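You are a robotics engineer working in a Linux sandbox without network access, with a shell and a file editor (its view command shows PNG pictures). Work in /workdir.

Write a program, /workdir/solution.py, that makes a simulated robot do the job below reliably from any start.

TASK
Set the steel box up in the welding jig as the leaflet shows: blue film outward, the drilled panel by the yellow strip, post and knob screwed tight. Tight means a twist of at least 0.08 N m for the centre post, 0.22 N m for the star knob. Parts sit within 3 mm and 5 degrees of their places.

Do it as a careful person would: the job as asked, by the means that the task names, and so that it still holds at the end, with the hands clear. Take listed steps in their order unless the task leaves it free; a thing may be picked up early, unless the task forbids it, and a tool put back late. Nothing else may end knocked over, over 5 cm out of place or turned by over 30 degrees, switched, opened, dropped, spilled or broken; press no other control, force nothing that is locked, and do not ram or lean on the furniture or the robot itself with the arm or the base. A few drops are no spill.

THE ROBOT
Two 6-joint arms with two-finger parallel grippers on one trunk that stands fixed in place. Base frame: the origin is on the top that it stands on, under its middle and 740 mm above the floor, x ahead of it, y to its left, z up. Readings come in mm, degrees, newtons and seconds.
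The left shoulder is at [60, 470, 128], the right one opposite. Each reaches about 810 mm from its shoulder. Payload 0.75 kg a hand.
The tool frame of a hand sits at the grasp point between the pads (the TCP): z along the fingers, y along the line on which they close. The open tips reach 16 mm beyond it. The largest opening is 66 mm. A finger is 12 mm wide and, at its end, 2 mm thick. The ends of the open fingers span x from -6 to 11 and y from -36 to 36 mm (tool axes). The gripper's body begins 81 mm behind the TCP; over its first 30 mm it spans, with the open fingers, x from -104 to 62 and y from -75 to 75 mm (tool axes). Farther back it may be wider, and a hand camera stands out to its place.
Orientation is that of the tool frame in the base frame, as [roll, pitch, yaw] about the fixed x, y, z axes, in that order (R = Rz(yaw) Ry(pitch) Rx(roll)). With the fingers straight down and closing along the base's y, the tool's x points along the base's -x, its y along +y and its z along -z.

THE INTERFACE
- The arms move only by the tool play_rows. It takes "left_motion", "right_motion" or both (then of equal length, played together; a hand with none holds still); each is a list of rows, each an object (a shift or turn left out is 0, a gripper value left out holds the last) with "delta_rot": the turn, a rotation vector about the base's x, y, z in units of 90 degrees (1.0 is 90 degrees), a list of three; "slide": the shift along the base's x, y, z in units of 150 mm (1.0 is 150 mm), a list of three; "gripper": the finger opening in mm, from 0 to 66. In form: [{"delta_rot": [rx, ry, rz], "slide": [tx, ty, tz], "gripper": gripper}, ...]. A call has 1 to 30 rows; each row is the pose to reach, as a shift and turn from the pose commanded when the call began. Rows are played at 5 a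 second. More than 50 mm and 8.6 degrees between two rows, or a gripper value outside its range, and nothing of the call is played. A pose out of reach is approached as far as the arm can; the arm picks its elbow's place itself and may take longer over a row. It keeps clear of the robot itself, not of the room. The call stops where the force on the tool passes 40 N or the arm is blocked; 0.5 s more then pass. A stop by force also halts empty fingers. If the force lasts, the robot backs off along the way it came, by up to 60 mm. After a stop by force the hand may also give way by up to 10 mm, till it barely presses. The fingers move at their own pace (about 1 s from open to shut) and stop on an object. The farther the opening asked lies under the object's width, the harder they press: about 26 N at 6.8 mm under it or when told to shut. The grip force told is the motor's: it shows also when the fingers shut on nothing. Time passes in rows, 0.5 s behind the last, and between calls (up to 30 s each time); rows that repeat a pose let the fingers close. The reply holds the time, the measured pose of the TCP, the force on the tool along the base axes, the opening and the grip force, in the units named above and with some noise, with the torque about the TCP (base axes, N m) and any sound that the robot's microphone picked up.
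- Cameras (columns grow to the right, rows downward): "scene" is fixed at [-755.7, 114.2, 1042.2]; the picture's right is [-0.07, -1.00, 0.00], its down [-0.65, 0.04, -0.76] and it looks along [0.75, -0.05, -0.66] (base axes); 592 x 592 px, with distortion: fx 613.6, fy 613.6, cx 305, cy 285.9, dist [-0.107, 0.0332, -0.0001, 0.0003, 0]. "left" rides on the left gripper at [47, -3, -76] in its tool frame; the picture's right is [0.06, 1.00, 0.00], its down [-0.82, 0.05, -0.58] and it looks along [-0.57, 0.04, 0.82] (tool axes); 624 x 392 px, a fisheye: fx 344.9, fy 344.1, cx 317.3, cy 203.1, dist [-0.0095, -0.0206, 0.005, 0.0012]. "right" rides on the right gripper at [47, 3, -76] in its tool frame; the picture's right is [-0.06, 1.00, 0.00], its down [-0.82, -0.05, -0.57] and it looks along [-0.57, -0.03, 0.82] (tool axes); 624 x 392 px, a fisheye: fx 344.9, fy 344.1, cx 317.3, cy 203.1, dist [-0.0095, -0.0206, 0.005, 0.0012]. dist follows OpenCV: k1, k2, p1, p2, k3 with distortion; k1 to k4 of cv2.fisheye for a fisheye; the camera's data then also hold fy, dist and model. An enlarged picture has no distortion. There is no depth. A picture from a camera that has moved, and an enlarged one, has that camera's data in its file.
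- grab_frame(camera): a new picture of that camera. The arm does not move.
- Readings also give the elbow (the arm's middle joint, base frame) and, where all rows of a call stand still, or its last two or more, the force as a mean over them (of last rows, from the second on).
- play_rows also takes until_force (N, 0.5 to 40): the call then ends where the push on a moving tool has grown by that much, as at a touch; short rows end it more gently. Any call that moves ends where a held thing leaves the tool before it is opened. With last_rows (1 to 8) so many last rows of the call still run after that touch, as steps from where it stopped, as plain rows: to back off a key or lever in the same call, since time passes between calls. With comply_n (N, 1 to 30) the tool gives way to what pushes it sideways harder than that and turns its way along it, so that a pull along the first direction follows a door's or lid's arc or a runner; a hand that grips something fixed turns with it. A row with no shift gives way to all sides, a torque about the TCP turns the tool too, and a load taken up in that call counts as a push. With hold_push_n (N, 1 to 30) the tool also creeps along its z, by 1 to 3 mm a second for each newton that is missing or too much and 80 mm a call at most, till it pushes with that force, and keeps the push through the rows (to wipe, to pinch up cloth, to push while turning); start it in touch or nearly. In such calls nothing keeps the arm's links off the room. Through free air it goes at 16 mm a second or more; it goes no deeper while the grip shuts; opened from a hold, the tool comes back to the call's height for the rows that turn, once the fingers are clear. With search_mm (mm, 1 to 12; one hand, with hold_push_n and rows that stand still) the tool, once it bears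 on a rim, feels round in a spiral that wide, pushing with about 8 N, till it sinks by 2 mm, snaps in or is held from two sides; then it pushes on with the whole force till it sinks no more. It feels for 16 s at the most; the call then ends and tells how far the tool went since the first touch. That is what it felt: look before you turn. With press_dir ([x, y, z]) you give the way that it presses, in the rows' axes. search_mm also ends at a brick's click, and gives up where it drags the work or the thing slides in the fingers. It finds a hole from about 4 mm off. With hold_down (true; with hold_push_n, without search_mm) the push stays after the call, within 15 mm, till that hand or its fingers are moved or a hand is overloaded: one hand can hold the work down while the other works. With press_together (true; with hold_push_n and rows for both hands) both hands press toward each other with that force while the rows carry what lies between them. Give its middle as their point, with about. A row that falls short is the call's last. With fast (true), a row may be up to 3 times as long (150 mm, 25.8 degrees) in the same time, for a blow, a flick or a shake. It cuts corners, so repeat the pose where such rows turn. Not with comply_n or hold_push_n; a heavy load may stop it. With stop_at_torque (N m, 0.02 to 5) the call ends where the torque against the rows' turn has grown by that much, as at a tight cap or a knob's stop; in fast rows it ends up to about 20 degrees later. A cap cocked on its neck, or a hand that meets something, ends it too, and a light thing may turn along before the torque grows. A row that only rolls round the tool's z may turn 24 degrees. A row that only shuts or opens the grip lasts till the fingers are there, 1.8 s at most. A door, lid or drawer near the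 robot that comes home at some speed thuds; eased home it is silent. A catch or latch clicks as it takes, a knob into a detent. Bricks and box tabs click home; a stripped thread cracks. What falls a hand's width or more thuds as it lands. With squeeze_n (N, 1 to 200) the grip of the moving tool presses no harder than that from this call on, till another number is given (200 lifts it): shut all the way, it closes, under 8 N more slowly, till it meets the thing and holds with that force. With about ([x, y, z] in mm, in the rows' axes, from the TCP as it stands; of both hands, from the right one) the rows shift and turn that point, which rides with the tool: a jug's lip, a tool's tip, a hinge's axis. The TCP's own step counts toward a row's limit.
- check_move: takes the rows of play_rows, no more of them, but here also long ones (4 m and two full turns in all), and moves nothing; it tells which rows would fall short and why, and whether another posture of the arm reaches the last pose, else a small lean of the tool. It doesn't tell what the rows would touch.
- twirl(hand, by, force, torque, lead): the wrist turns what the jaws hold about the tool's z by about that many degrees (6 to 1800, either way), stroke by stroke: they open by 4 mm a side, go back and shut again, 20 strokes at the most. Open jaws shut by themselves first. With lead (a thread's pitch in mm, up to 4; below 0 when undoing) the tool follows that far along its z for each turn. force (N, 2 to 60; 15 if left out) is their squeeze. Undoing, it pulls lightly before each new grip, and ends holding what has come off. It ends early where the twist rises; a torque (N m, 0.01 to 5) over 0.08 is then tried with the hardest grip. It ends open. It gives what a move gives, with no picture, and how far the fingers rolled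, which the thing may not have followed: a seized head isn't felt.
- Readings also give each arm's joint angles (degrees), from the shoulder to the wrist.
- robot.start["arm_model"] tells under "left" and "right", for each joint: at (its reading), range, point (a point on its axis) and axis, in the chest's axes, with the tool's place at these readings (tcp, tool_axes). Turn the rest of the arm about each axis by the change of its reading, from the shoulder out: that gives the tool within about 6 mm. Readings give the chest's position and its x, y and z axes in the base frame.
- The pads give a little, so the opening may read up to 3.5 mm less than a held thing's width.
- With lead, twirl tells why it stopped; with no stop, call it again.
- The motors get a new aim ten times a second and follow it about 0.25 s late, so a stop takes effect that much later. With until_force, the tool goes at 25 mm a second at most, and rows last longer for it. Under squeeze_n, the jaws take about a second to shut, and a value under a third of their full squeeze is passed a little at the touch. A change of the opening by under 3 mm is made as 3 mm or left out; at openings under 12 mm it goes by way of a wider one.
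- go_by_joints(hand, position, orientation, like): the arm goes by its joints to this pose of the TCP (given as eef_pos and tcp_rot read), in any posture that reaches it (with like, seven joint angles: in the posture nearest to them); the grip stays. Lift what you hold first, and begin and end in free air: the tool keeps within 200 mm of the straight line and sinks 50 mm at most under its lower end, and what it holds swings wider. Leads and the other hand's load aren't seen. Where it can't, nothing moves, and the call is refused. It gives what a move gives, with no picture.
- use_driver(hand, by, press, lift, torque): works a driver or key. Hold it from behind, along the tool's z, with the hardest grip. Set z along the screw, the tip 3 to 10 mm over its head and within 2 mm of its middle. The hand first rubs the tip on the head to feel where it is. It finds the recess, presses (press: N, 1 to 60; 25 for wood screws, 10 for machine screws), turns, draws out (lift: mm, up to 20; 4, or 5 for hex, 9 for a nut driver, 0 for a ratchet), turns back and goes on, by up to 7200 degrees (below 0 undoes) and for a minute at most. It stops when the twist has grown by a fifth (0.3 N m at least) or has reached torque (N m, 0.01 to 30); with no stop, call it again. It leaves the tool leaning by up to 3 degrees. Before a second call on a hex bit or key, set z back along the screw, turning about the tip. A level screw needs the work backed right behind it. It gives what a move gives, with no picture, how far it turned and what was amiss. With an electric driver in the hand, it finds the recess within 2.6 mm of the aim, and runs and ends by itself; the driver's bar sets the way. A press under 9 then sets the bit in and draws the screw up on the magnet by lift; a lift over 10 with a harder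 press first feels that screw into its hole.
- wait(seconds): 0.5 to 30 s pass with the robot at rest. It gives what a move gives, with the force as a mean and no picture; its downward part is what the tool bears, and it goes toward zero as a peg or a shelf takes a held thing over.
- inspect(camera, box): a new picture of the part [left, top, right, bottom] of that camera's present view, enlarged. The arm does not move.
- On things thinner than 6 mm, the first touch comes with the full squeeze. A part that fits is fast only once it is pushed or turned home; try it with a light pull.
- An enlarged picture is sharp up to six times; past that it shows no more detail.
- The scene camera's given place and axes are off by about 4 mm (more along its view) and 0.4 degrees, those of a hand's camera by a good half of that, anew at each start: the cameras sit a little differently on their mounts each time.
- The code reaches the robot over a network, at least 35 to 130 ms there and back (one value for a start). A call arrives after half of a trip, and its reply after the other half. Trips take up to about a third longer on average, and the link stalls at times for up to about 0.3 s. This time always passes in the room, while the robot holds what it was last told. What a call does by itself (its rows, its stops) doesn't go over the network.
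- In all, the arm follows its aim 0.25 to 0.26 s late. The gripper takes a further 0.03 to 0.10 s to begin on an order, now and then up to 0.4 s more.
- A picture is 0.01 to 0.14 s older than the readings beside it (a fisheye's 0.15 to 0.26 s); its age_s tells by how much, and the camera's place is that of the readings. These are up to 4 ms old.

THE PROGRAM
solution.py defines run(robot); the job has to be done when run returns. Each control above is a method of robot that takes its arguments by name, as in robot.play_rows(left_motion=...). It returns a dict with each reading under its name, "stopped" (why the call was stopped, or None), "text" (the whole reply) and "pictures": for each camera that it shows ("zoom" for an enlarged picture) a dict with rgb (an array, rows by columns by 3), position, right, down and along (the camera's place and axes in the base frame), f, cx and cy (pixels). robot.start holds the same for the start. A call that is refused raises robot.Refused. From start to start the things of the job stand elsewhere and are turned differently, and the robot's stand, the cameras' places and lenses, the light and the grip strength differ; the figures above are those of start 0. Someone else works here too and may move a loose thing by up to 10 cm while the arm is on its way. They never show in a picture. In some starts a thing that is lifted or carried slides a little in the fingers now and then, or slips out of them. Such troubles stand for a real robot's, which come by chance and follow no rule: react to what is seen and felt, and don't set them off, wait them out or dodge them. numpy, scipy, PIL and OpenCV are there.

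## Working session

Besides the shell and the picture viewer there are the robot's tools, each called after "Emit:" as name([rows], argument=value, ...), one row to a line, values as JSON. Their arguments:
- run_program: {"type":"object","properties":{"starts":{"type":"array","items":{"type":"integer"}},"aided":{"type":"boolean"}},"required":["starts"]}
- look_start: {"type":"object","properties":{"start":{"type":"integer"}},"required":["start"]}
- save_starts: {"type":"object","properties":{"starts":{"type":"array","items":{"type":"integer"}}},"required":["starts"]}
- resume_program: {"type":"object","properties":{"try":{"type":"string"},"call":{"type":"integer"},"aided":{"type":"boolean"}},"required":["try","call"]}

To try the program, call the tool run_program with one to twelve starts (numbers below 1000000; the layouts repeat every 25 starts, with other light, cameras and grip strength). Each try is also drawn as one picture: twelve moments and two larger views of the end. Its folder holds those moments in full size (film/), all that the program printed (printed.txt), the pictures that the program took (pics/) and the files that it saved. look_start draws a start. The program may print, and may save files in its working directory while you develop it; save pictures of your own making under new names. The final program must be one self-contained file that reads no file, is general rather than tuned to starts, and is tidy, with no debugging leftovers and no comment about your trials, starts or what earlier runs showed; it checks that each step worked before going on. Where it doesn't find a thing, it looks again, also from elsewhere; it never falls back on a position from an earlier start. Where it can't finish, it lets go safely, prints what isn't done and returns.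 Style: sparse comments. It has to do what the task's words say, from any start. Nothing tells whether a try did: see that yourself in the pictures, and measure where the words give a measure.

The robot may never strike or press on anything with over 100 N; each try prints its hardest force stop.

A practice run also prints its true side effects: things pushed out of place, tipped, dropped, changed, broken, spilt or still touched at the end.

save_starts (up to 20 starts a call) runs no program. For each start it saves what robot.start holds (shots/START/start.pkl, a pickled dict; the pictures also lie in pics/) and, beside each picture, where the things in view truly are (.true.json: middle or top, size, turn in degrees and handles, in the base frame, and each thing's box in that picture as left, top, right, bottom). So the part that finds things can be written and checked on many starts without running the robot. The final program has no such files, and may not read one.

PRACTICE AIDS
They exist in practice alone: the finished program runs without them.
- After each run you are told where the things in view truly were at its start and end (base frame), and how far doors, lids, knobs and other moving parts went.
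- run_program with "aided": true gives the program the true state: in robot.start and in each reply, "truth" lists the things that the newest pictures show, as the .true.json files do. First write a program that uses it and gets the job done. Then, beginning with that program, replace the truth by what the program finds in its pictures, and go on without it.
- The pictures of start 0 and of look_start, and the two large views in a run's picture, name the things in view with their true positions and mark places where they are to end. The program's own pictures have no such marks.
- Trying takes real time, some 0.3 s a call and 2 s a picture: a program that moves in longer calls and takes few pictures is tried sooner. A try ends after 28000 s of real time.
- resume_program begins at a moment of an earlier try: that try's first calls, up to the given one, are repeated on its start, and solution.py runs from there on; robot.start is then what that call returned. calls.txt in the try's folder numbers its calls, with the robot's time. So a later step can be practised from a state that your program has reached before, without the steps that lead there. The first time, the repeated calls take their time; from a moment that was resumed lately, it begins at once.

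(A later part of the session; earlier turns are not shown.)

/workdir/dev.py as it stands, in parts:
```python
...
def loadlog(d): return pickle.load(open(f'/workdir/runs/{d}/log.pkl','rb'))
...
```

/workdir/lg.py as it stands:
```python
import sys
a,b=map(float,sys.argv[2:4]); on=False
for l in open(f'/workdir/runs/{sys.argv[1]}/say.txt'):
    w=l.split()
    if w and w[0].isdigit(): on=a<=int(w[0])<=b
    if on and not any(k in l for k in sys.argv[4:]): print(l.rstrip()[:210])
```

```bash
cd /workdir; python3 lg.py 049_start106 300 345 | cut -c1-220 | head -50; python3 - <<'E'
from dev import *
L=loadlog('049_start106')
for e in L['log']:
    if e['kind']=='move' and 322<e['t']<325: print(e['t'],e['q'],e['text'][:600])
E
```

```text
300 v27 creep 1.39 0.77 [-0.3 0.3 -2.1 -0.5 -1.0 1.1]
301 v27 creep 0.80 0.15 [-0.0 -0.1 -1.0 -0.6 -1.2 1.2]
   HELD purge ring [244.0 180.0 98.0] y125 t1
305 v28 anchor 0.90 543 [0.1 -0.3 -0.1 -0.1 -0.1 -0.2]
305 v28 in hand purge ring 0.84 149 [-0.0 0.1 0.1 -0.1 -0.1 0.1]
305 v28 at gate 72 0 0 [-0.1 -0.1 0.1 -0.2 -0.2 0.2]
307 v28 creep -0.28 1.92 [-0.3 0.3 0.4 -0.3 -0.7 1.0]
310 v28 creep 0.81 1.83 [0.2 -0.1 -0.7 -0.3 -0.2 -0.2]
311 v28 creep 1.57 2.97 [-0.2 -0.2 -1.9 -0.5 -0.4 -0.3]
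311 v28 landed 0.90 [-0.3 0.0 0.9 -0.7 0.1 0.3]
   TRUTH purge ring [245.0 180.0 23.0] y126 t0
316 v29 anchor 0.83 616 [0.2 -0.0 0.3 -0.1 0.0 -0.3]
316 v29 check purge ring 1 0.96 140 [-0.5 0.4 0.0 0.0 -0.3 -0.0] loose 0.97 141 [-0.3 0.4 0.1 0.0 -0.8 -0.0]
316 v29 MOUNTED purge ring
316 v29 plan slotted block(-5,229,12.8 t0 y134) cost 9.8 width 56 opening 66 lean 45  [-70.1 1.7 152.4 -80.1 39.6 138.9]
316 v29 go 3
322 v30 review slotted block(-5,229,12.8 t0 y134) 0.97 178 [0.3 -0.1 1.5 0.4 0.0 -0.5]
322 v30 review slotted block(58,60,12.4 t0 y119) 0.74 198 [-2.4 2.2 1.3 -0.2 0.2 -0.3]
323 v30 REPLY None
324 v30 REPLY None
324 v30 TROUBLE the arm was stopped
324 v30 recover 66.00 False
328 v30 plan slotted block(57,57,13.7 t0 y119) cost 5.4 width 56 opening 66 lean 37  [-71.7 30.0 105.1 -46.1 49.8 112.8]
328 v30 go 1
332 v31 review slotted block(57,57,13.7 t0 y119) 0.91 167 [3.2 -2.4 0.4 0.5 -0.1 0.1]
332 v31 review slotted block(-5,229,14.3 t0 y134) 0.97 92 [2.6 -0.2 -1.9 -0.1 -0.0 0.4]
332 v31 review slotted block(124,-13,12.6 t0 y67) 0.89 283 [0.0 -0.3 1.4 0.1 0.1 0.2]
336 v31 creep 0.33 0.99 [-0.8 0.6 -0.3 -0.2 -0.0 -0.5]
337 v31 creep -0.13 0.27 [0.8 0.4 -0.8 -0.5 -0.2 -0.4]
338 v31 at grip [-0.2 -0.2 0.6 -0.2 0.4 0.3]
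340 v31 gripped 55.40 [-0.3 -0.2 0.6 -0.2 0.4 0.3]
341 v31 lifted [0.9 -1.1 -1.1 0.2 -0.1 0.1] 55.40
341 v31 go 3
   HELD slotted block [414.0 518.0 37.0] y47 t1
323.0 [-59.78 -10.2  152.16 -60.88  48.73 123.63] t: 323.0
left_eef_pos: [24.5, 270.6, 44.0]
left_tcp_rot: [-177.7, 41.8, 43.9]
left_force: [1.3, 0.4, 2.0]
left_moment: [0.04, 0.04, -0.01]
left_opening: 66.0
left_grip_force: 0.0
left_joint angles: [59.7, -21.5, 0.0, 163.4, 60.9, 48.7, -123.7]
left_elbow: [33.0, 517.0, 429.0]
left hand out of reach, approached as far as the arm can: row 3 (row 3: the arm would meet the robot's body; short by 13.0 mm and 1.0 degrees)
right_eef_pos: [394.9, -470.4, 201.9]
right_tcp_rot: [179.8, -1.2, -179.7]
right_force: [-0.3, 0.1, -0.2]
right_moment: [-0.02, 0.01, 0.0]
right_opening: 66.0
right_grip_force: 0.2
323.8 [-59.78 -10.17 152.17 -60.92  48.71 123.68] t: 323.8
left_eef_pos: [24.5, 270.6, 43.9]
left_tcp_rot: [-177.7, 41.8, 43.9]
left_force: [0.4, 0.7, 2.5]
left_moment: [0.01, 0.05, -0.05]
left_opening: 66.0
left_grip_force: 0.1
left_joint angles: [59.7, -21.5, 0.0, 163.4, 60.9, 48.7, -123.7]
left_elbow: [33.0, 517.0, 429.0]
left hand out of reach, approached as far as the arm can: row 1 (row 1: the arm would meet the robot's body; short by 10.0 mm and 1.0 degrees)
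right_eef_pos: [394.9, -470.4, 201.9]
right_tcp_rot: [179.8, -1.2, -179.7]
right_force: [0.6, 0.4, 0.3]
right_moment: [-0.03, 0.0, 0.02]
right_opening: 66.0
right_grip_force: 0.2
r
```

```bash
cd /workdir; python3 lg.py 049_start102 815 875 creep | cut -c1-260 | head -50; cat src/j_plan.py
```

```text
821 v103 review washer(712,478,4.4 t0 y-0) 0.78 84 [-1.0 -1.2 0.6 -0.0 -0.0 -0.0]
834 v103 at grip [0.2 -0.8 -0.7 -0.6 0.2 -0.1]
835 v103 gripped 28.60 [1.8 -0.7 0.8 -0.5 -0.3 -0.4]
837 v103 lifted [1.2 -0.4 -0.3 0.1 -0.2 -0.2] 28.60
837 v103 go 1
837 v103 CHECK left hand would fall short: row 14, 15, 16, 17, 18, 19, 20, 21, 22, 23, 24, 25, 26, 27, 28 (row 14: joint 6 at its end (1 is at the shoulder); short by 4.0 mm and 41.0 degrees; another posture of
837 v103 TROUBLE there is no way to the place of the washer
838 v103 recover 28.60 True
   HELD thrust washer [704.0 469.0 33.0] y83 t1
839 v104 in hand washer 0.91 84 [-0.9 0.3 -1.6 -0.4 0.0 -0.2]
839 v104 go 1
   HELD thrust washer [316.0 249.0 161.0] y39 t1
844 v105 anchor 0.89 438 [-0.4 -0.8 -0.5 0.1 0.1 0.0]
844 v105 in hand washer 0.92 85 [-0.1 -0.2 -0.2 0.1 -0.0 0.0]
   HELD thrust washer [315.0 252.0 139.0] y38 t1
854 v106 anchor 0.92 344 [-0.1 -1.2 -0.3 0.2 -0.0 0.1]
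854 v106 in hand washer 0.88 81 [0.1 0.1 -0.1 0.2 0.0 0.1]
854 v106 at gate 20 0 0 [-0.4 0.2 0.1 -0.8 -0.1 0.3]
865 v106 landed 1.70 [-1.1 -0.1 1.7 -0.2 0.4 1.6]
   TRUTH thrust washer [315.0 251.0 118.0] y40 t0
870 v107 anchor 0.90 484 [-0.1 -1.0 -0.7 -0.2 0.1 0.0]
870 v107 check washer 1 1.00 101 [-0.0 -0.1 0.6 -0.0 0.0 0.0] loose 0.98 101 [0.2 -0.2 2.4 -0.1 -0.0 0.0]
870 v107 MOUNTED washer
870 v107 plan star knob(526,204,11.9 t0 y21) cost 1.3 width 40 opening 56 lean 0  [-30.1 53.9 51.3 -2.1 76.5 101.1]
870 v107 go 1


def lean(T):
    return angle(T[:3, 2], -Z)


def backed(T, distance):
    return T @ pose(-Z * distance)


def leans(poses, grips):
    """The tool's lean for each grip on a part in each of these poses."""
    return np.degrees(np.arccos(np.clip(-np.array([g.G[:3, 2] for g in grips]) @ np.array(poses)[:, 2, :3].T, -1, 1)))


Manner = collections.namedtuple("Manner", "steepest give step spin worst spots spares")
Plan = collections.namedtuple("Plan", "cost seat grip G opening")
CAREFUL = Manner(steepest=61, give=0.0, step=7.5, spin=15, worst=2, spots=3, spares=((16, 0), (9, 0.7)))
BOLD = Manner(steepest=71, give=3.5, step=2.5, spin=5, worst=9, spots=7, spares=((16, 0), (9, 0.7), (34, 0.7)))


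class Seat:
    """Where a part is to go: poses on a base, and the heights over them at which it has to enter something."""

    def __init__(self, base, poses, gates=(), hover=None, bulge=0.0, steepest=53, manner=CAREFUL):
        self.base, self.poses, self.gates, self.bulge, self.manner = base, poses, gates, bulge, manner
        self.hover = hover or max(gates, default=0) + 22
        self.steepest = steepest if base else manner.steepest
        self.trim = np.zeros(3)

    def goal(self, k):
        return self.poses[k] if self.base is None else self.base.T @ self.poses[k]

    def over(self, k, rise, aside=(0, 0)):
        return shifted(self.goal(k) @ pose((*aside, 0)), Z * rise + self.trim)


class Planner:
    """Weighs holds and places by the arm's reach and the room round the hand."""

    STANDOFF = 50.0

    def __init__(self, arm, world):
        self.arm, self.world = arm, world
        self.shunned = []

    def shun(self, T, penalty=4.0):
        """Make a pose dearer; from a penalty of 4 on it is not tried again."""
        self.shunned.append((T, penalty))

    def hopeful(self, poses, steepest):
        """A quick test of many tool poses for their lean, the arm's length and the table."""
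        wrists = poses[..., :3, 3] - HAND * poses[..., :3, 2] - self.arm.shoulder
        lowest = (poses[..., 2, :3] @ CORNERS.T).min(-1) + poses[..., 2, 3]
        return ((poses[..., 2, 2] < -math.cos(math.radians(steepest))) & (lowest > -2)
                & (np.linalg.norm(wrists, axis=-1) < UPPER + FORE + 20))

    def strain(self, poses, obstacles, opening, load, give):
        """How awkward it is to go through these poses; infinite where it cannot be done."""
        balls, reach, room, postures = hand_points(opening, give), 30.0, 25.0, []
        for T in poses:
            room = min(room, obstacles.around(T, balls, limit=25))
            if room < 6.2:
                return math.inf
            postures.append(self.arm.model.joints(T, load))
            reach = min(reach, self.arm.slack(postures[-1]))
            if reach < 0.3:
                return math.inf
        if np.ptp(postures, axis=0).max() > 40 or obstacles.around_arm(postures[0], self.arm.shoulder) < 10:
            return math.inf
        penalty = sum(penalty for T, penalty in self.shunned if (gap(poses[0], T) < vec(12, 7)).all())
        bend = 0.5 * (40 / postures[0][2]) ** 2 + (max(0, postures[0][2] - 125) / 14) ** 2
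        return bend + 5 / (1.5 + reach) + 3 / (room - 5) + (lean(poses[0]) / 40) ** 2 + (penalty if penalty < 4 else math.inf)

    def standoff(self, T):
        return shifted(backed(T, self.STANDOFF), Z * lean(T) / 4)

    def lift(self, part):
        """How far a part has to go straight up to be free of the others."""
        post = self.world.post
        aside = norm((part.centre - self.world.jig.centre)[:2])
        if part in self.world.panels and aside < 110:
            return 85.0
        return max(25.0, apply(post.T, Z * 125)[2] - part.T[2, 3]) if post.base and aside < 8 else 25.0

    def taking(self, part, T, width, obstacles, manner):
        """The cost of taking a part with the tool at T, and the opening to come with."""
        if self.arm.slack(self.arm.model.joints(shifted(T, Z * 25), part.mass)) > 0:
            way = [T, backed(T, 12), backed(T, 25), self.standoff(T)]
            for spare, extra in manner.spares:
                opening = min(66.0, width + spare)
                cost = self.strain(way, obstacles, opening, 0.0, manner.give)
                if cost < math.inf:
                    return cost + extra, opening
        return math.inf, 66.0

    def placing(self, part, G, width, seat, obstacles):
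        """The cost of the best of a seat's poses for a part held in this way, and that pose's number."""
        poses = np.array([seat.goal(k) @ G for k in range(len(seat.poses))])
        opening, options = min(66.0, width + 8), [(math.inf, 0)]
        for k in np.flatnonzero(self.hopeful(poses, seat.steepest + 2)):
            T = poses[k]
            if (lean(T) / 40) ** 2 + 0.6 < min(options)[0]:
                if seat.base is None:
                    # Where the fingers reach the table first, the part is let go that little above it.
                    T = shifted(T, Z * np.clip(1.5 - apply(T, hand_points(opening)[:, :3])[:, 2].min(), 0, 4))
                way = [T, backed(T, 20), self.standoff(T), shifted(T, Z * 15), shifted(T, Z * seat.hover)]
                options.append((self.strain(way, obstacles, opening, part.mass, seat.manner.give), k))
        return min(options)

    def takes_well(self, part, T, grips, useful, most):
        """Whether a part that lay at T could be taken by a useful one of these grips, at a bearable cost."""
        here, part.T = part.T, T
        around = self.world.surroundings(part)
        part.T = here
        poses = T @ part.spins() @ np.array([g.G for g in grips])[:, None]
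        return any(useful(i) and self.taking(part, poses[i, j], grips[i].width, around, CAREFUL)[0] < most
                   for i, j in sorted(np.argwhere(self.hopeful(poses, 56)), key=lambda ij: poses[tuple(ij)][2, 2]))

    def stopovers(self, part, goal=None, count=None, bringer=None):
        """Seats where a part can be taken anew for its goal, in the first so many of its rests; then with less room to spare."""
        w = self.world
        if part in w.panels:
            yield Seat(w.rack, [slot @ pose(R=rz(a)) for slot in w.free_slots() for a in (0, 180)], (18,), hover=95)
            return
        spots = [spot for spot in w.bare_spots(part) if norm(spot - (bringer or self.arm).shoulder) < 660]
        obstacles, grips = w.obstacles(part), part.grips(CAREFUL)

        def serving(R):
            T = part.lying(R, Z)
            return [g for g in grips if lean(T @ g.G) < 56 and min(apply(T @ g.G, PALM)[:, 2]) > 9]

        @functools.cache
        def reaches_goal(i):
            return not goal or self.placing(part, upright[i].G, upright[i].width, goal, obstacles)[0] < 8

        upright = serving(UPRIGHT)
        for manner, (R, _) in itertools.product((CAREFUL, BOLD), part.rests[:count]):
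            poses = [part.lying(rz(a) @ R, spot) for spot in spots[:manner.spots] for a in ANY_WAY]
            poses = [P for P in poses if obstacles.around(P, with_radius(part.skin, 0), table=False) > 12]
            if R is UPRIGHT:
                poses = [P for P in poses if self.takes_well(part, P, upright, reaches_goal, 4.5 if manner is CAREFUL else 8)]
            elif manner is CAREFUL:
                onward = serving(ON_SIDE) if R[2, 2] < -0.2 else upright
                poses = [P for P in poses if self.takes_well(part, P, onward, lambda i: True, 6)]
            spins = part.spins()[:1] if R is UPRIGHT else part.spins()[::3]
            yield Seat(None, [P @ S for P in poses for S in spins], manner=manner)

    def choose(self, part, seat):
        """The best plan to take a part for a seat, with G the tool's pose on the part as it lies; or None."""
        around, without = self.world.surroundings(part), self.world.obstacles(part)
        grips, spins = part.grips(seat.manner), part.spins(seat.manner.spin)
        if not seat.poses:
            return None
        holds = spins @ np.array([g.coming for g in grips])[:, None]
        first = np.where(self.hopeful(part.T @ holds, seat.manner.steepest), leans(part.T @ spins, grips), math.inf)
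        last = leans([seat.goal(k) for k in range(len(seat.poses))], grips).min(1)
        ends = [g.cost for g in grips] + np.where(last > seat.steepest, math.inf, (last / 40) ** 2)
        bounds = ends + (first.min(1) / 40) ** 2 + 1.2
        plan = Plan(math.inf, seat, None, None, None)
        for i in np.argsort(bounds):
            if bounds[i] >= plan.cost:
                break
            grip = grips[i]
            cost, opening, j = min((*self.taking(part, part.T @ holds[i, j], grip.width, around, seat.manner), j)
                                   for j in np.flatnonzero(first[i] < math.inf))
            if cost + ends[i] + 0.6 < plan.cost:
                cost += grip.cost + self.placing(part, grip.G, grip.width, seat, without)[0]
                plan = min(plan, Plan(cost, seat, grip, holds[i, j], opening), key=lambda p: p.cost)
        return plan if plan.grip else None
```

```bash
cd /workdir; cat src/a_geom.py src/b_kin.py src/c_shape.py
```

```text
import collections
import contextlib
import functools
import itertools
import math

import cv2
import numpy as np
from scipy.optimize import linear_sum_assignment
from scipy.spatial import ConvexHull
from scipy.spatial.transform import Rotation

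X, Y, Z = np.eye(3)


def vec(*a):
    return np.array(a, float)


def unit(v):
    return v / (np.linalg.norm(v, axis=-1, keepdims=True) + 1e-12)


def norm(v):
    return float(np.linalg.norm(v))


def rot(v):
    return cv2.Rodrigues(np.radians(np.asarray(v, float)))[0]


def rotvec(R):
    return Rotation.from_matrix(R).as_rotvec(degrees=True)


def rz(a):
    return rot(Z * a)


def heading(v):
    return math.degrees(math.atan2(v[1], v[0]))


def angle(a, b):
    return math.degrees(math.acos(np.clip(unit(a) @ unit(b), -1, 1)))


def between(a, b):
    return rot(unit(np.cross(a, b)) * angle(a, b))


def pose(p=(0, 0, 0), R=None):
    T = np.eye(4)
    T[:3, 3] = p
    if R is not None:
        T[:3, :3] = R
    return T


def inv(T):
    return np.linalg.inv(T)


def apply(T, P):
    return np.asarray(P, float) @ T[:3, :3].T + T[:3, 3]


def shifted(T, d):
    return pose(T[:3, 3] + d, T[:3, :3])


def turned(T, R, about=None):
    c = T[:3, 3] if about is None else about
    return pose(c + R @ (T[:3, 3] - c), R @ T[:3, :3])


def gap(A, B):
    return norm(A[:3, 3] - B[:3, 3]), norm(rotvec(A[:3, :3] @ B[:3, :3].T))


def blend(A, B, s):
    return pose(A[:3, 3] + s * (B[:3, 3] - A[:3, 3]), rot(s * rotvec(B[:3, :3] @ A[:3, :3].T)) @ A[:3, :3])


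class View:
    """A picture with its lens; T is the camera's pose in the base frame."""

    def __init__(self, pic):
        self.rgb = np.ascontiguousarray(pic["rgb"])
        self.h, self.w = self.rgb.shape[:2]
        axes = np.array([pic["right"], pic["down"], pic["along"]], float).T
        self.T = pose(pic["position"], Rotation.from_matrix(axes).as_matrix())
        self.f = vec(pic["f"], pic.get("fy", pic["f"]))
        self.c = vec(pic["cx"], pic["cy"])
        self.dist = np.array(pic.get("dist", [0] * 5), float)
        self.fisheye = pic.get("model") == "fisheye"
        self.free = np.ones((self.h, self.w), bool)
        lab = cv2.cvtColor(self.rgb.astype(np.float32) / 255, cv2.COLOR_RGB2Lab)
        self.lab = cv2.GaussianBlur(lab, (0, 0), 0.6)
        self.grain = 0.35 + 1.5 * float(np.median(np.linalg.norm(self.lab[:, 2:] - self.lab[:, :-2], axis=2))) / 2
        self.screens, self.hand, self.warmth = [], None, None

    def colours(self):
        """Log brightness, redness and blueness of each pixel."""
        L = np.log(cv2.GaussianBlur(self.rgb.astype(np.float32), (0, 0), 0.7) + 8)
        return np.stack([L[..., 1], L[..., 0] - L[..., 1], L[..., 2] - L[..., 1]])

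    def table_warmth(self):
        """How much more red than blue this camera shows the table, which fills most of a picture from well above."""
        rows, columns = 4 * np.argwhere(self.free[::4, ::4]).T
        P = self.on_plane(np.stack([columns, rows], 1), 0)
        _, r, b = self.colours()[:, rows, columns]
        warmth = (r - b)[np.linalg.norm(P - (300, 200, 0), axis=1) < 450]
        return float(np.median(warmth[warmth > np.percentile(warmth, 75) - 0.12]))

    def tint(self):
        """The colours against the table's."""
        F = self.colours()
        warmth = self.table_warmth() if self.warmth is None else self.warmth
        brown = self.free & (np.abs(F[1] - F[2] - warmth) < 0.1)
        return F - np.median(F[:, brown if brown.sum() > 500 else self.free], 1)[:, None, None]

    @functools.lru_cache(5)
    def tensor(self, blur):
        """Edge direction as a doubled angle, fading to zero where there is no edge."""
        gx, gy = (cv2.Sobel(self.lab, cv2.CV_32F, *d) / 8 for d in ((1, 0), (0, 1)))
        t = np.stack([(gx * gx - gy * gy).sum(2), 2 * (gx * gy).sum(2)], 2)
        t /= (gx * gx + gy * gy).sum(2)[..., None] + (3 * self.grain) ** 2
        t[~self.free] = 0
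        t[[0, -1]] = t[:, [0, -1]] = 0
        return cv2.GaussianBlur(t, (0, 0), blur)

    def mask_fingers(self, tool, opening, margin=3):
        mask = np.zeros((self.h, self.w), np.uint8)
        corners = np.array([(6.5, 0, 16), (-3.3, 0, 16), (-17, 5.5, -52), (-21, 7, -75), (0, 70, -75),
                            (26, 70, -46), (26, 14, -46), (13, 27, -33), (6.5, 1.5, 16), (6.5, 0, 16)])
        P = np.vstack([np.linspace(a, b, 12) for a, b in zip(corners, corners[1:])])
        for side in (1, -1):
            Q = (P + Y * opening / 2) * (1, side, 1)
            for part in (Q, Q[24:72], np.vstack([Q[:36], Q[84:]])):
                cv2.fillPoly(mask, [np.clip(self.project(apply(tool, part)), -9000, 9000).astype(np.int32)], 1)
        size = 2 * round(margin * self.f[0] / 345) + 1
        self.hand = inv(tool), opening
        self.free = cv2.dilate(mask, cv2.getStructuringElement(cv2.MORPH_ELLIPSE, (size, size))) == 0

    def past_fingers(self, P, uv):
        """Which of the points, at these pixels, the fingers do not hide."""
        free = self.free[uv[:, 1].astype(int), uv[:, 0].astype(int)]
        if self.hand is None:
            return free
        (x, y, z), opening = apply(self.hand[0], P).T, self.hand[1]
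        return free | (z < 12) & ((np.abs(y) < opening / 2 - 1) & (opening > 14) | (x > 16 - 0.4 * z))

    def pixels(self, P):
        """Points in the camera's frame to pixels."""
        P = np.asarray(P, float)
        k = self.dist
        if self.fisheye:
            r = np.hypot(P[..., 0], P[..., 1]) + 1e-9
            t = np.minimum(np.arctan2(r, P[..., 2]), 1.5)
            t2 = t * t
            d = t * (1 + t2 * (k[0] + t2 * (k[1] + t2 * (k[2] + t2 * k[3]))))
            return P[..., :2] * (d / r)[..., None] * self.f + self.c
        u = P[..., :2] / np.maximum(P[..., 2:], 1e-3)
        r2 = np.minimum((u * u).sum(-1), 1.5)
        x, y = u[..., 0], u[..., 1]
        g = 1 + r2 * (k[0] + r2 * (k[1] + r2 * k[4]))
        u = np.stack([x * g + 2 * k[2] * x * y + k[3] * (r2 + 2 * x * x),
                      y * g + k[2] * (r2 + 2 * y * y) + 2 * k[3] * x * y], -1)
        return u * self.f + self.c

    def rays(self, uv):
        """Pixels to unit rays in the camera's frame."""
        uv = np.asarray(uv, float)
        u = (uv - self.c) / self.f
        if self.fisheye:
            k = self.dist
            d = np.linalg.norm(u, axis=-1) + 1e-9
            t = d.copy()
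            for _ in range(8):
                t2 = t * t
                t = d / (1 + t2 * (k[0] + t2 * (k[1] + t2 * (k[2] + t2 * k[3]))))
            return np.concatenate([u * (np.sin(t) / d)[..., None], np.cos(t)[..., None]], -1)
        one = np.ones_like(u[..., :1])
        for _ in range(8 if self.dist.any() else 0):
            u = u + (uv - self.pixels(np.concatenate([u, one], -1))) / self.f
        return unit(np.concatenate([u, one], -1))

    def project(self, P):
        return self.pixels(apply(inv(self.T), P))

    def on_plane(self, uv, z):
        d = self.rays(uv) @ self.T[:3, :3].T
        return self.T[:3, 3] + d * ((z - self.T[2, 3]) / np.minimum(d[..., 2:], -1e-3))

    def inside(self, uv, margin=0):
        return ((uv[..., 0] > margin) & (uv[..., 0] < self.w - 1 - margin)
                & (uv[..., 1] > margin) & (uv[..., 1] < self.h - 1 - margin))


UPPER, FORE, HAND = 305.85, 300.0, 199.7
CRANK = 11.23
# The first two joints are held to where the left arm clears its own base.
LOW = vec(-76, -45, 17, -175, 8, -175)
HIGH = vec(62, 70 + CRANK, 178 - CRANK, 175, 126, 175)
AXES = (Z, Y, Y, Z, Y, Z)
LINKS = (0, UPPER, FORE, 0, 0, HAND)


def chain(q, shoulder):
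    """Joint points, joint axes and the tool's pose."""
    R, p, points, axes = np.eye(3), shoulder, [], []
    for a, axis, length in zip(q, AXES, LINKS):
        points.append(p)
        axes.append(R @ axis)
        R = R @ rot(axis * a)
        p = p + R[:, 2] * length
    return np.array(points), np.array(axes), pose(p, R)


def forward(q, shoulder):
    return chain(q, shoulder)[2]


def backward(T, shoulder, clamp=False):
    """Elbow-up joint angles for a tool pose, or None where it is too far."""
    w = T[:3, 3] - HAND * T[:3, 2] - shoulder
    d = float(np.clip(norm(w), 60, UPPER + FORE - 0.5))
    if d != norm(w) and not clamp:
        return None
    bend = math.degrees(math.acos((d * d - UPPER ** 2 - FORE ** 2) / (2 * UPPER * FORE)))
    lift = angle(w, Z) - math.degrees(math.acos((d * d + UPPER ** 2 - FORE ** 2) / (2 * UPPER * d)))
    M = (rz(heading(w)) @ rot(Y * (lift + bend))).T @ T[:3, :3]
    return vec(heading(w), lift, bend, heading(M[:, 2]), angle(M[:, 2], Z), heading((-M[2, 0], M[2, 1])))


def downward(yaw, lean=0.0, toward=0.0):
    """Tool axes with the camera looking along yaw and the fingers leaning toward a heading."""
    return rot(rz(toward) @ Y * -lean) @ rz(yaw) @ np.diag([-1.0, 1.0, -1.0])


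def radial(radii):
    a = np.arange(len(radii)) * 2 * np.pi / len(radii)
    return radii[:, None] * np.stack([np.cos(a), np.sin(a)], 1)


class Shape:
    """Sampled edges and solid pieces of a part, in its own frame."""

    def __init__(self, step=2.5, is_round=False):
        self.step, self.round = step, is_round
        self.edges = np.zeros((0, 13))
        self.walls, self.boxes, self.slabs, self.drums = [], [], [], []

    def add(self, P, along, n1, n2, hollow):
        cols = [np.broadcast_to(v, P.shape) for v in (P, along, n1, n2)]
        self.edges = np.vstack([self.edges, np.hstack(cols + [np.full((len(P), 1), hollow)])])

    def line(self, a, b, n1, n2=None, hollow=False):
        a, b = vec(*a), vec(*b)
        n = max(1, round(norm(b - a) / self.step))
        self.add(a + np.outer((np.arange(n) + 0.5) / n, b - a), unit(b - a), n1, n1 if n2 is None else n2, hollow)

    def circle(self, c, r, face=Z, side=0, hollow=False):
        n = max(10, round(2 * np.pi * r / self.step))
        u = X if abs(face[0]) < 0.5 else Y
        a = np.arange(n) * 2 * np.pi / n
        out = np.outer(np.cos(a), u) + np.outer(np.sin(a), np.cross(face, u))
        self.add(vec(*c) + r * out, np.cross(face, out), face, out * side if side else face, hollow)

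    def loop(self, outline, level, axes=(X, Y, Z)):
        """A figure drawn on a face."""
        P = np.array(outline, float) @ np.array(axes[:2]) + axes[2] * level
        for a, b in zip(P, np.roll(P, -1, 0)):
            self.line(a, b, axes[2])

    def prism(self, outline, lo, hi, axes=(X, Y, Z), ends=(True, True)):
        """An anticlockwise outline drawn out along the third axis."""
        P = np.array(outline, float) @ np.array(axes[:2])
        w = axes[2]
        sides = unit(np.roll(P, -1, 0) - P)
        normals = np.cross(sides, w)
        for i, p in enumerate(P):
            bend = np.cross(sides[i - 1], sides[i]) @ w
            if abs(bend) > 0.5:
                self.line(p + w * lo, p + w * hi, normals[i - 1], normals[i], bend < 0)
            for level, n, wanted in zip((lo, hi), (-w, w), ends):
                if wanted:
                    self.line(p + w * level, P[(i + 1) % len(P)] + w * level, n, normals[i])

    def box(self, lo, hi, foot=True):
        self.prism([(lo[0], lo[1]), (hi[0], lo[1]), (hi[0], hi[1]), (lo[0], hi[1])], lo[2], hi[2], ends=(foot, True))
        self.boxes.append((vec(*lo), vec(*hi)))

    def rod(self, x, y, r, lo, hi, ends=(True, True)):
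        self.walls.append((radial(np.full(48, r)) + (x, y), lo, hi))
        self.drums.append((x, y, r, lo, hi))
        for level, n, wanted in zip((lo, hi), (-Z, Z), ends):
            if wanted:
                self.circle((x, y, level), r, n, 1)

    def solids(self):
        """Each solid piece's pose, half sizes and whether it is round."""
        return ([(pose((lo + hi) / 2), (hi - lo) / 2, False) for lo, hi in self.boxes]
                + [(T, half, False) for T, half in self.slabs]
                + [(pose((x, y, (lo + hi) / 2)), vec(r, r, (hi - lo) / 2), True) for x, y, r, lo, hi in self.drums])

    def bounds(self):
        """A ball round the solid pieces."""
        centre = np.mean([T[:3, 3] for T, _, _ in self.solids] or [0 * Z], 0)
        return centre, max([norm(T[:3, 3] - centre) + norm(half) for T, half, _ in self.solids], default=0)

    def skin(self, step):
        """Points on the faces of the solid pieces."""
        points = []
        for T, half, is_round in self.solids:
            grid = np.stack(np.meshgrid(*[np.linspace(-1, 1, 1 + math.ceil(2 * h / step)) for h in half]), -1)
            P = grid[np.abs(grid).max(-1) > 0.999]
            if is_round:
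                P[:, :2] = unit(P[:, :2]) * np.abs(P[:, :2]).max(1, keepdims=True)
            points.append(apply(T, P * half))
        return np.vstack(points)

    def hides(self, P, eye, grow=-0.25):
        """Which of the points the solid pieces hide from the eye."""
        hidden = np.zeros(len(P), bool)
        centre, radius = self.bounds
        if not (np.linalg.norm(np.cross(unit(P - eye), centre - eye), axis=1) < radius + 2 * grow).any():
            return hidden
        for T, half, is_round in self.solids:
            Q, D, half = (P - T[:3, 3]) @ T[:3, :3], (eye - P) @ T[:3, :3], half + grow
            D[np.abs(D) < 1e-6] = 1e-6
            a, b = (-half - Q) / D, (half - Q) / D
            if is_round:
                flat = (D[:, :2] ** 2).sum(1)
                mid = -(Q * D)[:, :2].sum(1) / flat
                span = np.sqrt(np.maximum(mid ** 2 - ((Q[:, :2] ** 2).sum(1) - half[0] ** 2) / flat, 0))
                a[:, :2], b[:, :2] = (mid - span)[:, None], (mid + span)[:, None]
            hidden |= np.maximum(np.minimum(a, b).max(1), 0) < np.minimum(np.maximum(a, b).min(1), 1)
        return hidden

    def seen_from(self, eye):
        """Visible edge points and their directions."""
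        E = self.edges
        to_eye = unit(eye - E[:, :3])
        a, b = (to_eye * E[:, 6:9]).sum(1), (to_eye * E[:, 9:12]).sum(1)
        keep = np.where(E[:, 12] > 0, np.minimum(a, b) > 0.1, np.maximum(a, b) > 0.03)
        P, D = [E[keep, :3]], [E[keep, 3:6]]
        for ring, lo, hi in self.walls:
            ahead = np.roll(ring, -1, 0)
            along, to_eye = ahead - np.roll(ring, 1, 0), eye[:2] - ring
            facing = along[:, 0] * to_eye[:, 1] - along[:, 1] * to_eye[:, 0]
            after = np.roll(facing, -1)
            n = max(1, round((hi - lo) / self.step))
            for k in np.flatnonzero(facing * after < 0):
                p = ring[k] + (ahead[k] - ring[k]) * facing[k] / (facing[k] - after[k])
                P.append(vec(*p, lo) + np.outer((np.arange(n) + 0.5) * (hi - lo) / n, Z))
                D.append(np.tile(Z, (n, 1)))
        P, D = np.vstack(P), np.vstack(D)
        keep = ~self.hides(P, eye)
        return P[keep], D[keep]
```

```bash
cd /workdir; sed -n 1,95p src/e_fit.py; cat src/f_calib.py src/i_world.py
```

```text
def sample(image, uv):
    flat = uv.reshape(-1, 2).astype(np.float32)
    pad = -len(flat) % 1024
    grid = np.vstack([flat, np.zeros((pad, 2), np.float32)]).reshape(-1, 1024, 2)
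    out = cv2.remap(image, grid, None, cv2.INTER_LINEAR, borderMode=cv2.BORDER_REPLICATE)
    return out.reshape((-1,) + image.shape[2:])[:len(flat)].reshape(uv.shape[:-1] + image.shape[2:])


def screened(P, eye, others, grow):
    hidden = np.zeros(len(P), bool)
    for shape, T in others:
        hidden |= shape.hides(apply(inv(T), P), apply(inv(T), eye), grow)
    return hidden


class Group:
    """Shapes that keep their poses to one another."""

    round = False

    def __init__(self, members):
        self.members = members

    def seen_from(self, eye):
        points, directions = [], []
        for k, (shape, T) in enumerate(self.members):
            P, D = shape.seen_from(apply(inv(T), eye))
            P = apply(T, P)
            keep = ~screened(P, eye, self.members[:k] + self.members[k + 1:], 0.5)
            points.append(P[keep])
            directions.append(D[keep] @ T[:3, :3].T)
        return np.vstack(points), np.vstack(directions)


def outline(view, shape, T, others=()):
    """Edge points of a shape that the picture can show: model points, pixels and their normals."""
    eye = view.T[:3, 3]
    P, D = shape.seen_from(apply(inv(T), eye))
    W = apply(T, P)
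    uv = view.project(W)
    along = view.project(apply(T, P + 0.2 * D)) - uv
    keep = view.inside(uv, 3) & ((W - eye) @ view.T[:3, 2] > 5)
    keep &= np.linalg.norm(along, axis=1) > 0.04 * view.f[0] / np.linalg.norm(W - eye, axis=1)
    keep[keep] = view.past_fingers(W[keep], uv[keep])
    keep[keep] = ~screened(W[keep], eye, [*others, *view.screens], 1.2)
    along = unit(along[keep])
    return P[keep], uv[keep], np.stack([-along[:, 1], along[:, 0]], 1)


def edge_offsets(view, uv, normals, reach):
    """Up to three edges across each point: offsets in pixels and strengths."""
    t = np.arange(-reach - 1.5, reach + 1.51, 0.5)
    along = np.stack([normals[:, 1], -normals[:, 0]], 1)
    grid = uv[:, None] + t[None, :, None] * normals[:, None]
    profile = sum(sample(view.lab, grid + k * along[:, None]) for k in (-1.2, 0, 1.2)) / 3
    g = np.linalg.norm(profile[:, 4:] - profile[:, :-4], axis=2) / 2
    a, b, c = g[:, :-2], g[:, 1:-1], g[:, 2:]
    peak = np.where((b > a) & (b >= c) & (b > 0.3 * g.max(1, keepdims=True)), b, 0)
    where = t[3:-3] + 0.25 * (a - c) / np.minimum(a - 2 * b + c, -1e-6)
    best = np.argsort(-peak, 1)[:, :3]
    return np.take_along_axis(where, best, 1), np.take_along_axis(peak, best, 1)


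def nudged(T, x):
    return T @ pose(x[:3], rot(x[3:]))


def deviation(T, ref):
    D = inv(ref) @ T
    return np.concatenate([D[:3, 3], rotvec(D[:3, :3])])


class Fit:
    def __init__(self, T, share=0.0, count=0, info=None):
        self.T, self.share, self.count = T, share, count
        self.info = np.zeros((6, 6)) if info is None else info
        self.score = count * (2 - 1 / share) if share else -1e6


def refine(views, shape, T, sigma, reaches=(6, 3, 2), others=(), frame=None, prior=None):
    """Fit a shape's edges to pictures; sigma is how far it may stray, in mm and degrees of a frame on it."""
    prior = T if prior is None else prior
    F = np.eye(4) if frame is None else inv(prior) @ frame
    A = np.kron(np.eye(2), F[:3, :3].T)
    A[:3, 3:] = F[:3, :3].T @ np.radians(np.cross(np.eye(3), F[:3, 3])).T
    stiff = A.T @ np.diag(1 / np.square(np.array(sigma, float))) @ A
    stiff[5, 5] += 1e4 * shape.round
    fit = Fit(T)
    for reach in reaches:
        found = []
        for view in views:
            P, uv, normals = outline(view, shape, T, others)
            if len(P):


class Calibration:
    """How the true hand departs from the pose that the motors read, learned from sights of the jig."""

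    SAG = vec(0, 0, 0.03, 0, 0, 0)
    # Each joint's tilt (6 x 3), its sag (6), the tool's shift (3), the camera's tilt (3), the jig's x, y and yaw.
    SPREAD = vec(.3, .4, .3, .2, .4, .2, .2, .5, .2, .3, .3, 3.5, .3, 3.5, .3, .3, .3, 3.5,
                 .01, .03, .05, .35, .35, .01, 1.3, 1, 1.5, .25, .25, .25, 30, 30, 6)
    FLOOR = np.diag(vec(.15, .15, .2, .06, .06, .05) ** 2)

    def __init__(self, shoulder):
        self.shoulder = shoulder
        self.x = np.zeros(len(self.SPREAD))
        self.mount = np.zeros(3)
        self.origin = np.eye(4)
        self.sights = []

    @property
    def ready(self):
        return len(self.sights) > 2 and self.mount.any()

    def torques(self, q, load):
        points, axes, T = chain(q, self.shoulder)
        masses = ((1, 0.8, points[1] + 0.65 * (points[2] - points[1])),
                  (2, 0.75, points[2] + 0.63 * (points[3] - points[2])),
                  (5, 0.7, apply(T, (-13, 0, -118))), (5, load, apply(T, (0, 0, 20))))
        total = np.zeros(6)
        for last, kg, p in masses:
            d = p - points[:last + 1]
            total[:last + 1] += 0.00981 * kg * (d[:, 0] * axes[:last + 1, 1] - d[:, 1] * axes[:last + 1, 0])
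        return total

    def frames(self, q, torques):
        R, p, joints = np.eye(3), self.shoulder, []
        for j, a in enumerate(q + (self.SAG + self.x[18:24]) * torques):
            R = R @ rot(self.x[3 * j:3 * j + 3])
            joints.append((p, R))
            R = R @ rot(AXES[j] * a)
            p = p + R[:, 2] * LINKS[j]
        return joints, pose(p + R @ self.x[24:27], R)

    def tool(self, q, load):
        return self.frames(q, self.torques(q, load))[1]

    def joints(self, T, load):
        """The readings at which the true tool has this pose."""
        read = T
        for _ in range(3):
            q = backward(read, self.shoulder, clamp=True)
            read = forward(q, self.shoulder) @ inv(self.tool(q, load)) @ T
        return backward(read, self.shoulder)

    def camera(self, given):
        """The camera's pose in the tool's frame."""
        return turned(shifted(given, self.mount), rot(self.x[27:30]), Z * TIPS)

    def jig(self):
        return turned(shifted(self.origin, vec(*self.x[30:32], 0)), rz(self.x[32]))

    def learn(self, q, load, view, fit):
        weight = np.linalg.inv(2 * np.linalg.inv(fit.info + 1e-4 * np.eye(6)) + self.FLOOR)
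        self.sights.append((q, self.torques(q, load), view.given, inv(view.T) @ fit.T, weight))
        for _ in range(3):
            info, pull = np.diag(self.SPREAD ** -2), -self.x * self.SPREAD ** -2
            for sight in self.sights:
                miss, J = self.linearise(*sight[:4])
                weight = sight[4]
                if len(self.sights) > 8:
                    weight = weight / (1 + miss @ weight @ miss / 40)
                info += J.T @ weight @ J
                pull -= J.T @ weight @ miss
            self.x += np.linalg.solve(info, pull)

    def linearise(self, q, torques, given, seen):
        joints, tool = self.frames(q, torques)
        T, jig = tool @ self.camera(given) @ seen, self.jig()

        def spin(p, axes):
            return np.hstack([np.radians(np.cross(axes, T[:3, 3] - p)), axes])

        def slide(axes):
            return np.hstack([axes, 0 * axes])

        rows = [spin(p, R.T) for p, R in joints]
        rows += [spin(p, (R @ axis)[None]) * t for (p, R), axis, t in zip(joints, AXES, torques)]
        rows += [slide(tool[:3, :3].T), spin(apply(tool, Z * TIPS), tool[:3, :3].T),
                 -slide(np.eye(3)[:2]), -spin(jig[:3, 3], Z[None])]
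        return deviation(T, jig), np.kron(np.eye(2), jig[:3, :3].T) @ np.vstack(rows).T


def loft(sections, step):
    """Points on the skin of a body given as rectangles (z, x0, x1, y0, y1), with its first end."""
    points = []
    for a, b in zip(sections, sections[1:]):
        for z, x0, x1, y0, y1 in np.linspace(a, b, 1 + math.ceil(abs(a[0] - b[0]) / step)):
            x, y = np.meshgrid(np.linspace(x0, x1, 1 + math.ceil((x1 - x0) / step)),
                               np.linspace(y0, y1, 1 + math.ceil((y1 - y0) / step)))
            skin = np.ones(x.shape, bool)
            skin[1:-1, 1:-1] = not points
            points.append(np.stack([x[skin], y[skin], 0 * x[skin] + z], 1))
    return np.vstack(points)


def with_radius(P, r):
    return np.hstack([P, np.full((len(P), 1), r)])


FINGER = np.vstack([loft([(16, -3, 7.2, 0, 2), (-2, -9, 13, 1.5, 10)], 4.5),
                    loft([(-7, -11, 15, 2, 12.5), (-38, -22, 26, 4, 27), (-66, -20, 22, 5, 27)], 9)])
PALM = np.vstack([loft([(-73, -27, 27, -78, 78), (-105, -30, 30, -78, 78)], 10),
                  loft([(-115, -30, 30, -30, 30), (-170, -35, 35, -35, 35)], 18),
                  loft([(-81, -104, -55, -24, 24), (-135, -104, -55, -24, 24)], 12),
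                  loft([(-105, -45, -35, -15, 15), (-135, -45, -35, -15, 15)], 10),
                  loft([(-71, 48, 55, -12, 12), (-83, 39, 63, -12, 12), (-98, 30, 52, -12, 12)], 8)])
CORNERS = PALM[ConvexHull(PALM).vertices]
NIMBLE = 5.0


@functools.lru_cache(64)
def hand_points(opening, give=0.0):
    """Balls that make up the hand; the fingers may come nearer to things than the rest."""
    finger = FINGER + Y * opening / 2
    return np.vstack([with_radius(np.vstack([finger, finger * (1, -1, 1)]), -NIMBLE), with_radius(PALM, -give)])


class World:
    """What is known to stand on the table."""

    def __init__(self, shoulder):
        self.shoulder = shoulder
        trunk, feet, (x, y) = Shape(), Shape(), shoulder[:2]
        trunk.drums += [(0, 0, 50, 0, 110), (0, 0, 28, 0, 1100)]
        feet.drums += [(x, side * y, r, 0, height) for side in (1, -1) for r, height in ((105, 25), (62, 150))]
        self.trunk, self.feet = Thing("trunk", trunk, T=np.eye(4)), Thing("feet", feet, T=np.eye(4))
        self.jig, self.leaflet = Thing("jig", make_jig()), Thing("leaflet", make_leaflet())
        self.rack, self.board = Thing("panel rack", make_rack()), Thing("peg board", make_board(), "tan")
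        self.post, self.cover, self.knob = new_post(), new_cover(), new_knob()
        self.ring = new_disc("purge ring", "ochre", 0.1, 21, 10.45, 14)
        self.washer = new_disc("washer", "white", 0.02, 15, 5.85, 10)
        self.blocks = [new_block() for _ in range(4)]
        self.drilled, self.plain = new_panel("drilled panel", 75, True), new_panel("long panel", 75)
        self.short = [new_panel("short panel", 50) for _ in range(2)]
        self.panels = [self.drilled, self.plain] + self.short
        self.parts = [self.post, self.ring, *self.blocks, *self.panels, self.cover, self.washer, self.knob]
        self.ground = [vec(x, y), vec(x, -y)]

    def known(self, *skip):
        things = [self.trunk, self.jig, self.leaflet, self.rack, self.board] + self.parts
        return [t for t in things if t.T is not None and t not in skip]

    def stack(self, base):
        """The jig or the rack, with the parts in it."""
        return [base] + [p for p in self.parts if p.base is base]

    def group(self, base):
        return Group([(t.shape, inv(base.T) @ t.T) for t in self.stack(base)])

    def move(self, base, T):
        D = T @ inv(base.T)
        for thing in self.stack(base):
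            thing.T = D @ thing.T

    def rebase(self, T):
        """Change over to the frame in which the jig has this pose; each arm reckons in one of its own."""
        D = T @ inv(self.jig.T)
        for thing in [self.trunk, self.jig, self.leaflet, self.rack, self.board] + self.parts:
            thing.T, thing.last = (None if U is None else D @ U for U in (thing.T, thing.last))

    def lose(self, thing):
        thing.last, thing.T, thing.base, thing.relaid = thing.T, None, None, False

    def free_slots(self):
        taken = [apply(inv(self.rack.T), p.centre)[0] for p in self.stack(self.rack)[1:]]
        return [pose((x, 0, 10), rz(90)) for x in RACK_SLOTS if all(abs(x - t) > 20 for t in taken)]

    def obstacles(self, *skip):
        return Obstacles(self.known(*skip), self.feet)

    def surroundings(self, part):
        """Everything, with the table at the height at which a part is seen to lie on it."""
        low = part.lowest(part.T)
        return Obstacles(self.known(), self.feet, max(low, -4) * (low < 2.5))

    def screens(self, *skip):
        return [(t.shape, t.T) for t in self.known(*skip) + [self.feet]]

    def tops(self, thing):
        """What a thing may come to lie on, with the heights."""
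        tops = [(self.board, 12.0), (self.jig, FEET + PLATE)] + [(self.cover, FEET + PLATE + 77)] * bool(self.cover.base)
        return [(base, top) for base, top in tops if base.T is not None and base is not thing]

    def levels(self, spot, thing):
        """The heights of what a thing near this spot may lie on."""
        levels = [0.0]
        for base, top in self.tops(thing):
            beyond = (np.abs(apply(inv(base.T), spot)) - base.skin.max(0))[:2].max()
            levels = levels * int(beyond > -25) + [top] * int(beyond < 15)
        return levels

    def bare_spots(self, part):
        """Places with room between things that were seen on the table, the handiest first."""
        table, obstacles = cv2.convexHull(np.float32(self.ground)), self.obstacles(part)
        options, spots = [], []
        for distance, bearing in itertools.product(range(270, 601, 30), range(-82, 41, 4)):
            spot = self.shoulder * (1, 1, 0) + rz(bearing) @ X * distance
            room = obstacles.distance(vec(*spot[:2], 15, 0.7 * part.radius)[None], table=False, limit=110)
            if room > 12 and cv2.pointPolygonTest(table, (float(spot[0]), float(spot[1])), True) > 0:
                options.append((abs(distance - 390) / 5 + max(0, -45 - bearing) - room, spot))
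        for _, spot in sorted(options, key=lambda o: o[0]):
            spots += [spot] * all(norm(spot - other) > 80 for other in spots)
        return spots


class Obstacles:
    def __init__(self, things, feet, table=0.0):
        self.table = table
        frames, halves, rounds = [], [], []
        for thing in things + [feet]:
            for T, half, is_round in thing.shape.solids:
                frames.append(thing.T @ T)
                halves.append(half)
                rounds.append(is_round)
        frames = np.array(frames)
        self.R, self.centre, self.half, self.round = frames[:, :3, :3], frames[:, :3, 3], np.array(halves), np.array(rounds)
        self.extent = (np.abs(self.R) @ self.half[..., None])[..., 0]
        self.foreign = np.arange(len(frames)) < len(frames) - len(feet.shape.drums)

    def distance(self, balls, table=True, among=True, limit=40.0):
        """The least gap between the balls and anything else, up to a limit."""
        P, r = balls[:, :3], balls[:, 3]
        least = min(limit, float((P[:, 2] - r).min()) - self.table) if table else limit
        reach = self.extent + limit + r.max()
        near = ((self.centre - reach < P.max(0)) & (self.centre + reach > P.min(0))).all(1) & among
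        for k in np.flatnonzero(near):
            close = (np.abs(P - self.centre[k]) < reach[k]).all(1)
            if close.any():
                Q = np.abs((P[close] - self.centre[k]) @ self.R[k])
                if self.round[k]:
                    Q = np.stack([np.hypot(Q[:, 0], Q[:, 1]), 0 * Q[:, 0], Q[:, 2]], 1)
                Q -= self.half[k]
                d = np.linalg.norm(np.maximum(Q, 0), axis=1) + np.minimum(Q.max(1), 0)
                least = min(least, float((d - r[close]).min()))
        return least

    def around(self, T, balls, **options):
        return self.distance(np.hstack([apply(T, balls[:, :3]), balls[:, 3:]]), **options)

    def around_arm(self, q, shoulder):
        points = chain(q, shoulder)[0]
        links = [with_radius(np.linspace(points[1], points[2], 9)[2:], 42),
                 with_radius(np.linspace(points[2], points[3], 9), 48)]
        return self.distance(np.vstack(links), among=self.foreign)


def raised(T, height, shoulder):
    """The pose at least so high, drawn in where the arm is too short for it."""
    T = shifted(T, Z * max(0.0, height - T[2, 3]))
    w = T[:3, 3] - HAND * T[:3, 2] - shoulder
    room = math.sqrt(max(585 ** 2 - w[2] ** 2, 0))
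    return shifted(T, -unit(w * (1, 1, 0)) * max(0.0, norm(w[:2]) - room))


def route(arm, obstacles, start, end, balls, margin=14.0, escapes=2):
    """Corners in joint space of a free way between two postures, or None. It also keeps over any low stray thing."""
    def clearance(q):
        T = arm.model.tool(q, arm.load)
        return vec(obstacles.around(T, balls), obstacles.around_arm(q, arm.shoulder), apply(T, balls[:, :3])[:, 2].min() - 28)

    def passable(a, b, widening=4):
        n = math.ceil(max(np.abs(b - a) * (0.55, 0.55, 0.45, 0.25, 0.25, 0.15)))
        first, last = clearance(a) - 1, clearance(b) - 1
        return all((clearance(a + (b - a) * s) >= np.minimum(first + widening * n * s, last + widening * n * (1 - s)).clip(max=margin)).all()
                   for s in np.random.default_rng(0).permutation(np.linspace(0, 1, n + 2)[1:-1]))

    def escape(q):
        T = forward(q, arm.shoulder)
        near = [backward(shifted(T, 35 * d), arm.shoulder) for d in [-T[:3, 2]] + [rz(a) @ X + Z / 2 for a in range(0, 360, 45)]]
        return max((p for p in near if arm.slack(p) > 0 and passable(q, p, 0)), key=lambda p: clearance(p).min(), default=q)

    def over(q, height):
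        return backward(raised(forward(q, arm.shoulder), height, arm.shoulder), arm.shoulder)

    def hub(q, height):
        middle = backward(pose(arm.shoulder * (1, 1, 0) + (320, 0, height), downward(0)), arm.shoulder)
        return vec(q[0], *middle[1:5], q[5])

    ways = [[]]
    for height in (110, 140, 175, 215, 260, 330):
        a, b = over(start, height), over(end, height)
        ways += [[b], [a], [a, b]]
    for height in (215, 260, 330):
        a, b = over(start, height), over(end, height)
        ways += [[a, hub(start, height), b], [a, hub(end, height), b], [a, hub(start, height), hub(end, height), b],
                 [hub(start, height), hub(end, height)]]
    for way in ways:
        if all(arm.slack(q) > min(1, arm.slack(start), arm.slack(end)) - 0.5 for q in way):
            corners = [start] + [q for q in way if min(norm(q - start), norm(q - end)) > 0.01] + [end]
            if all(clearance(q).min() >= margin for q in corners[1:-1]) and all(map(passable, corners, corners[1:])):
                return corners[1:]
    if not escapes:
        return None
    a, b = (escape(q) if clearance(q)[:2].min() < 25 else q for q in (start, end))
    way = route(arm, obstacles, a, b, balls, margin, escapes - 1)
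    return way and [a] + way + [end]
```

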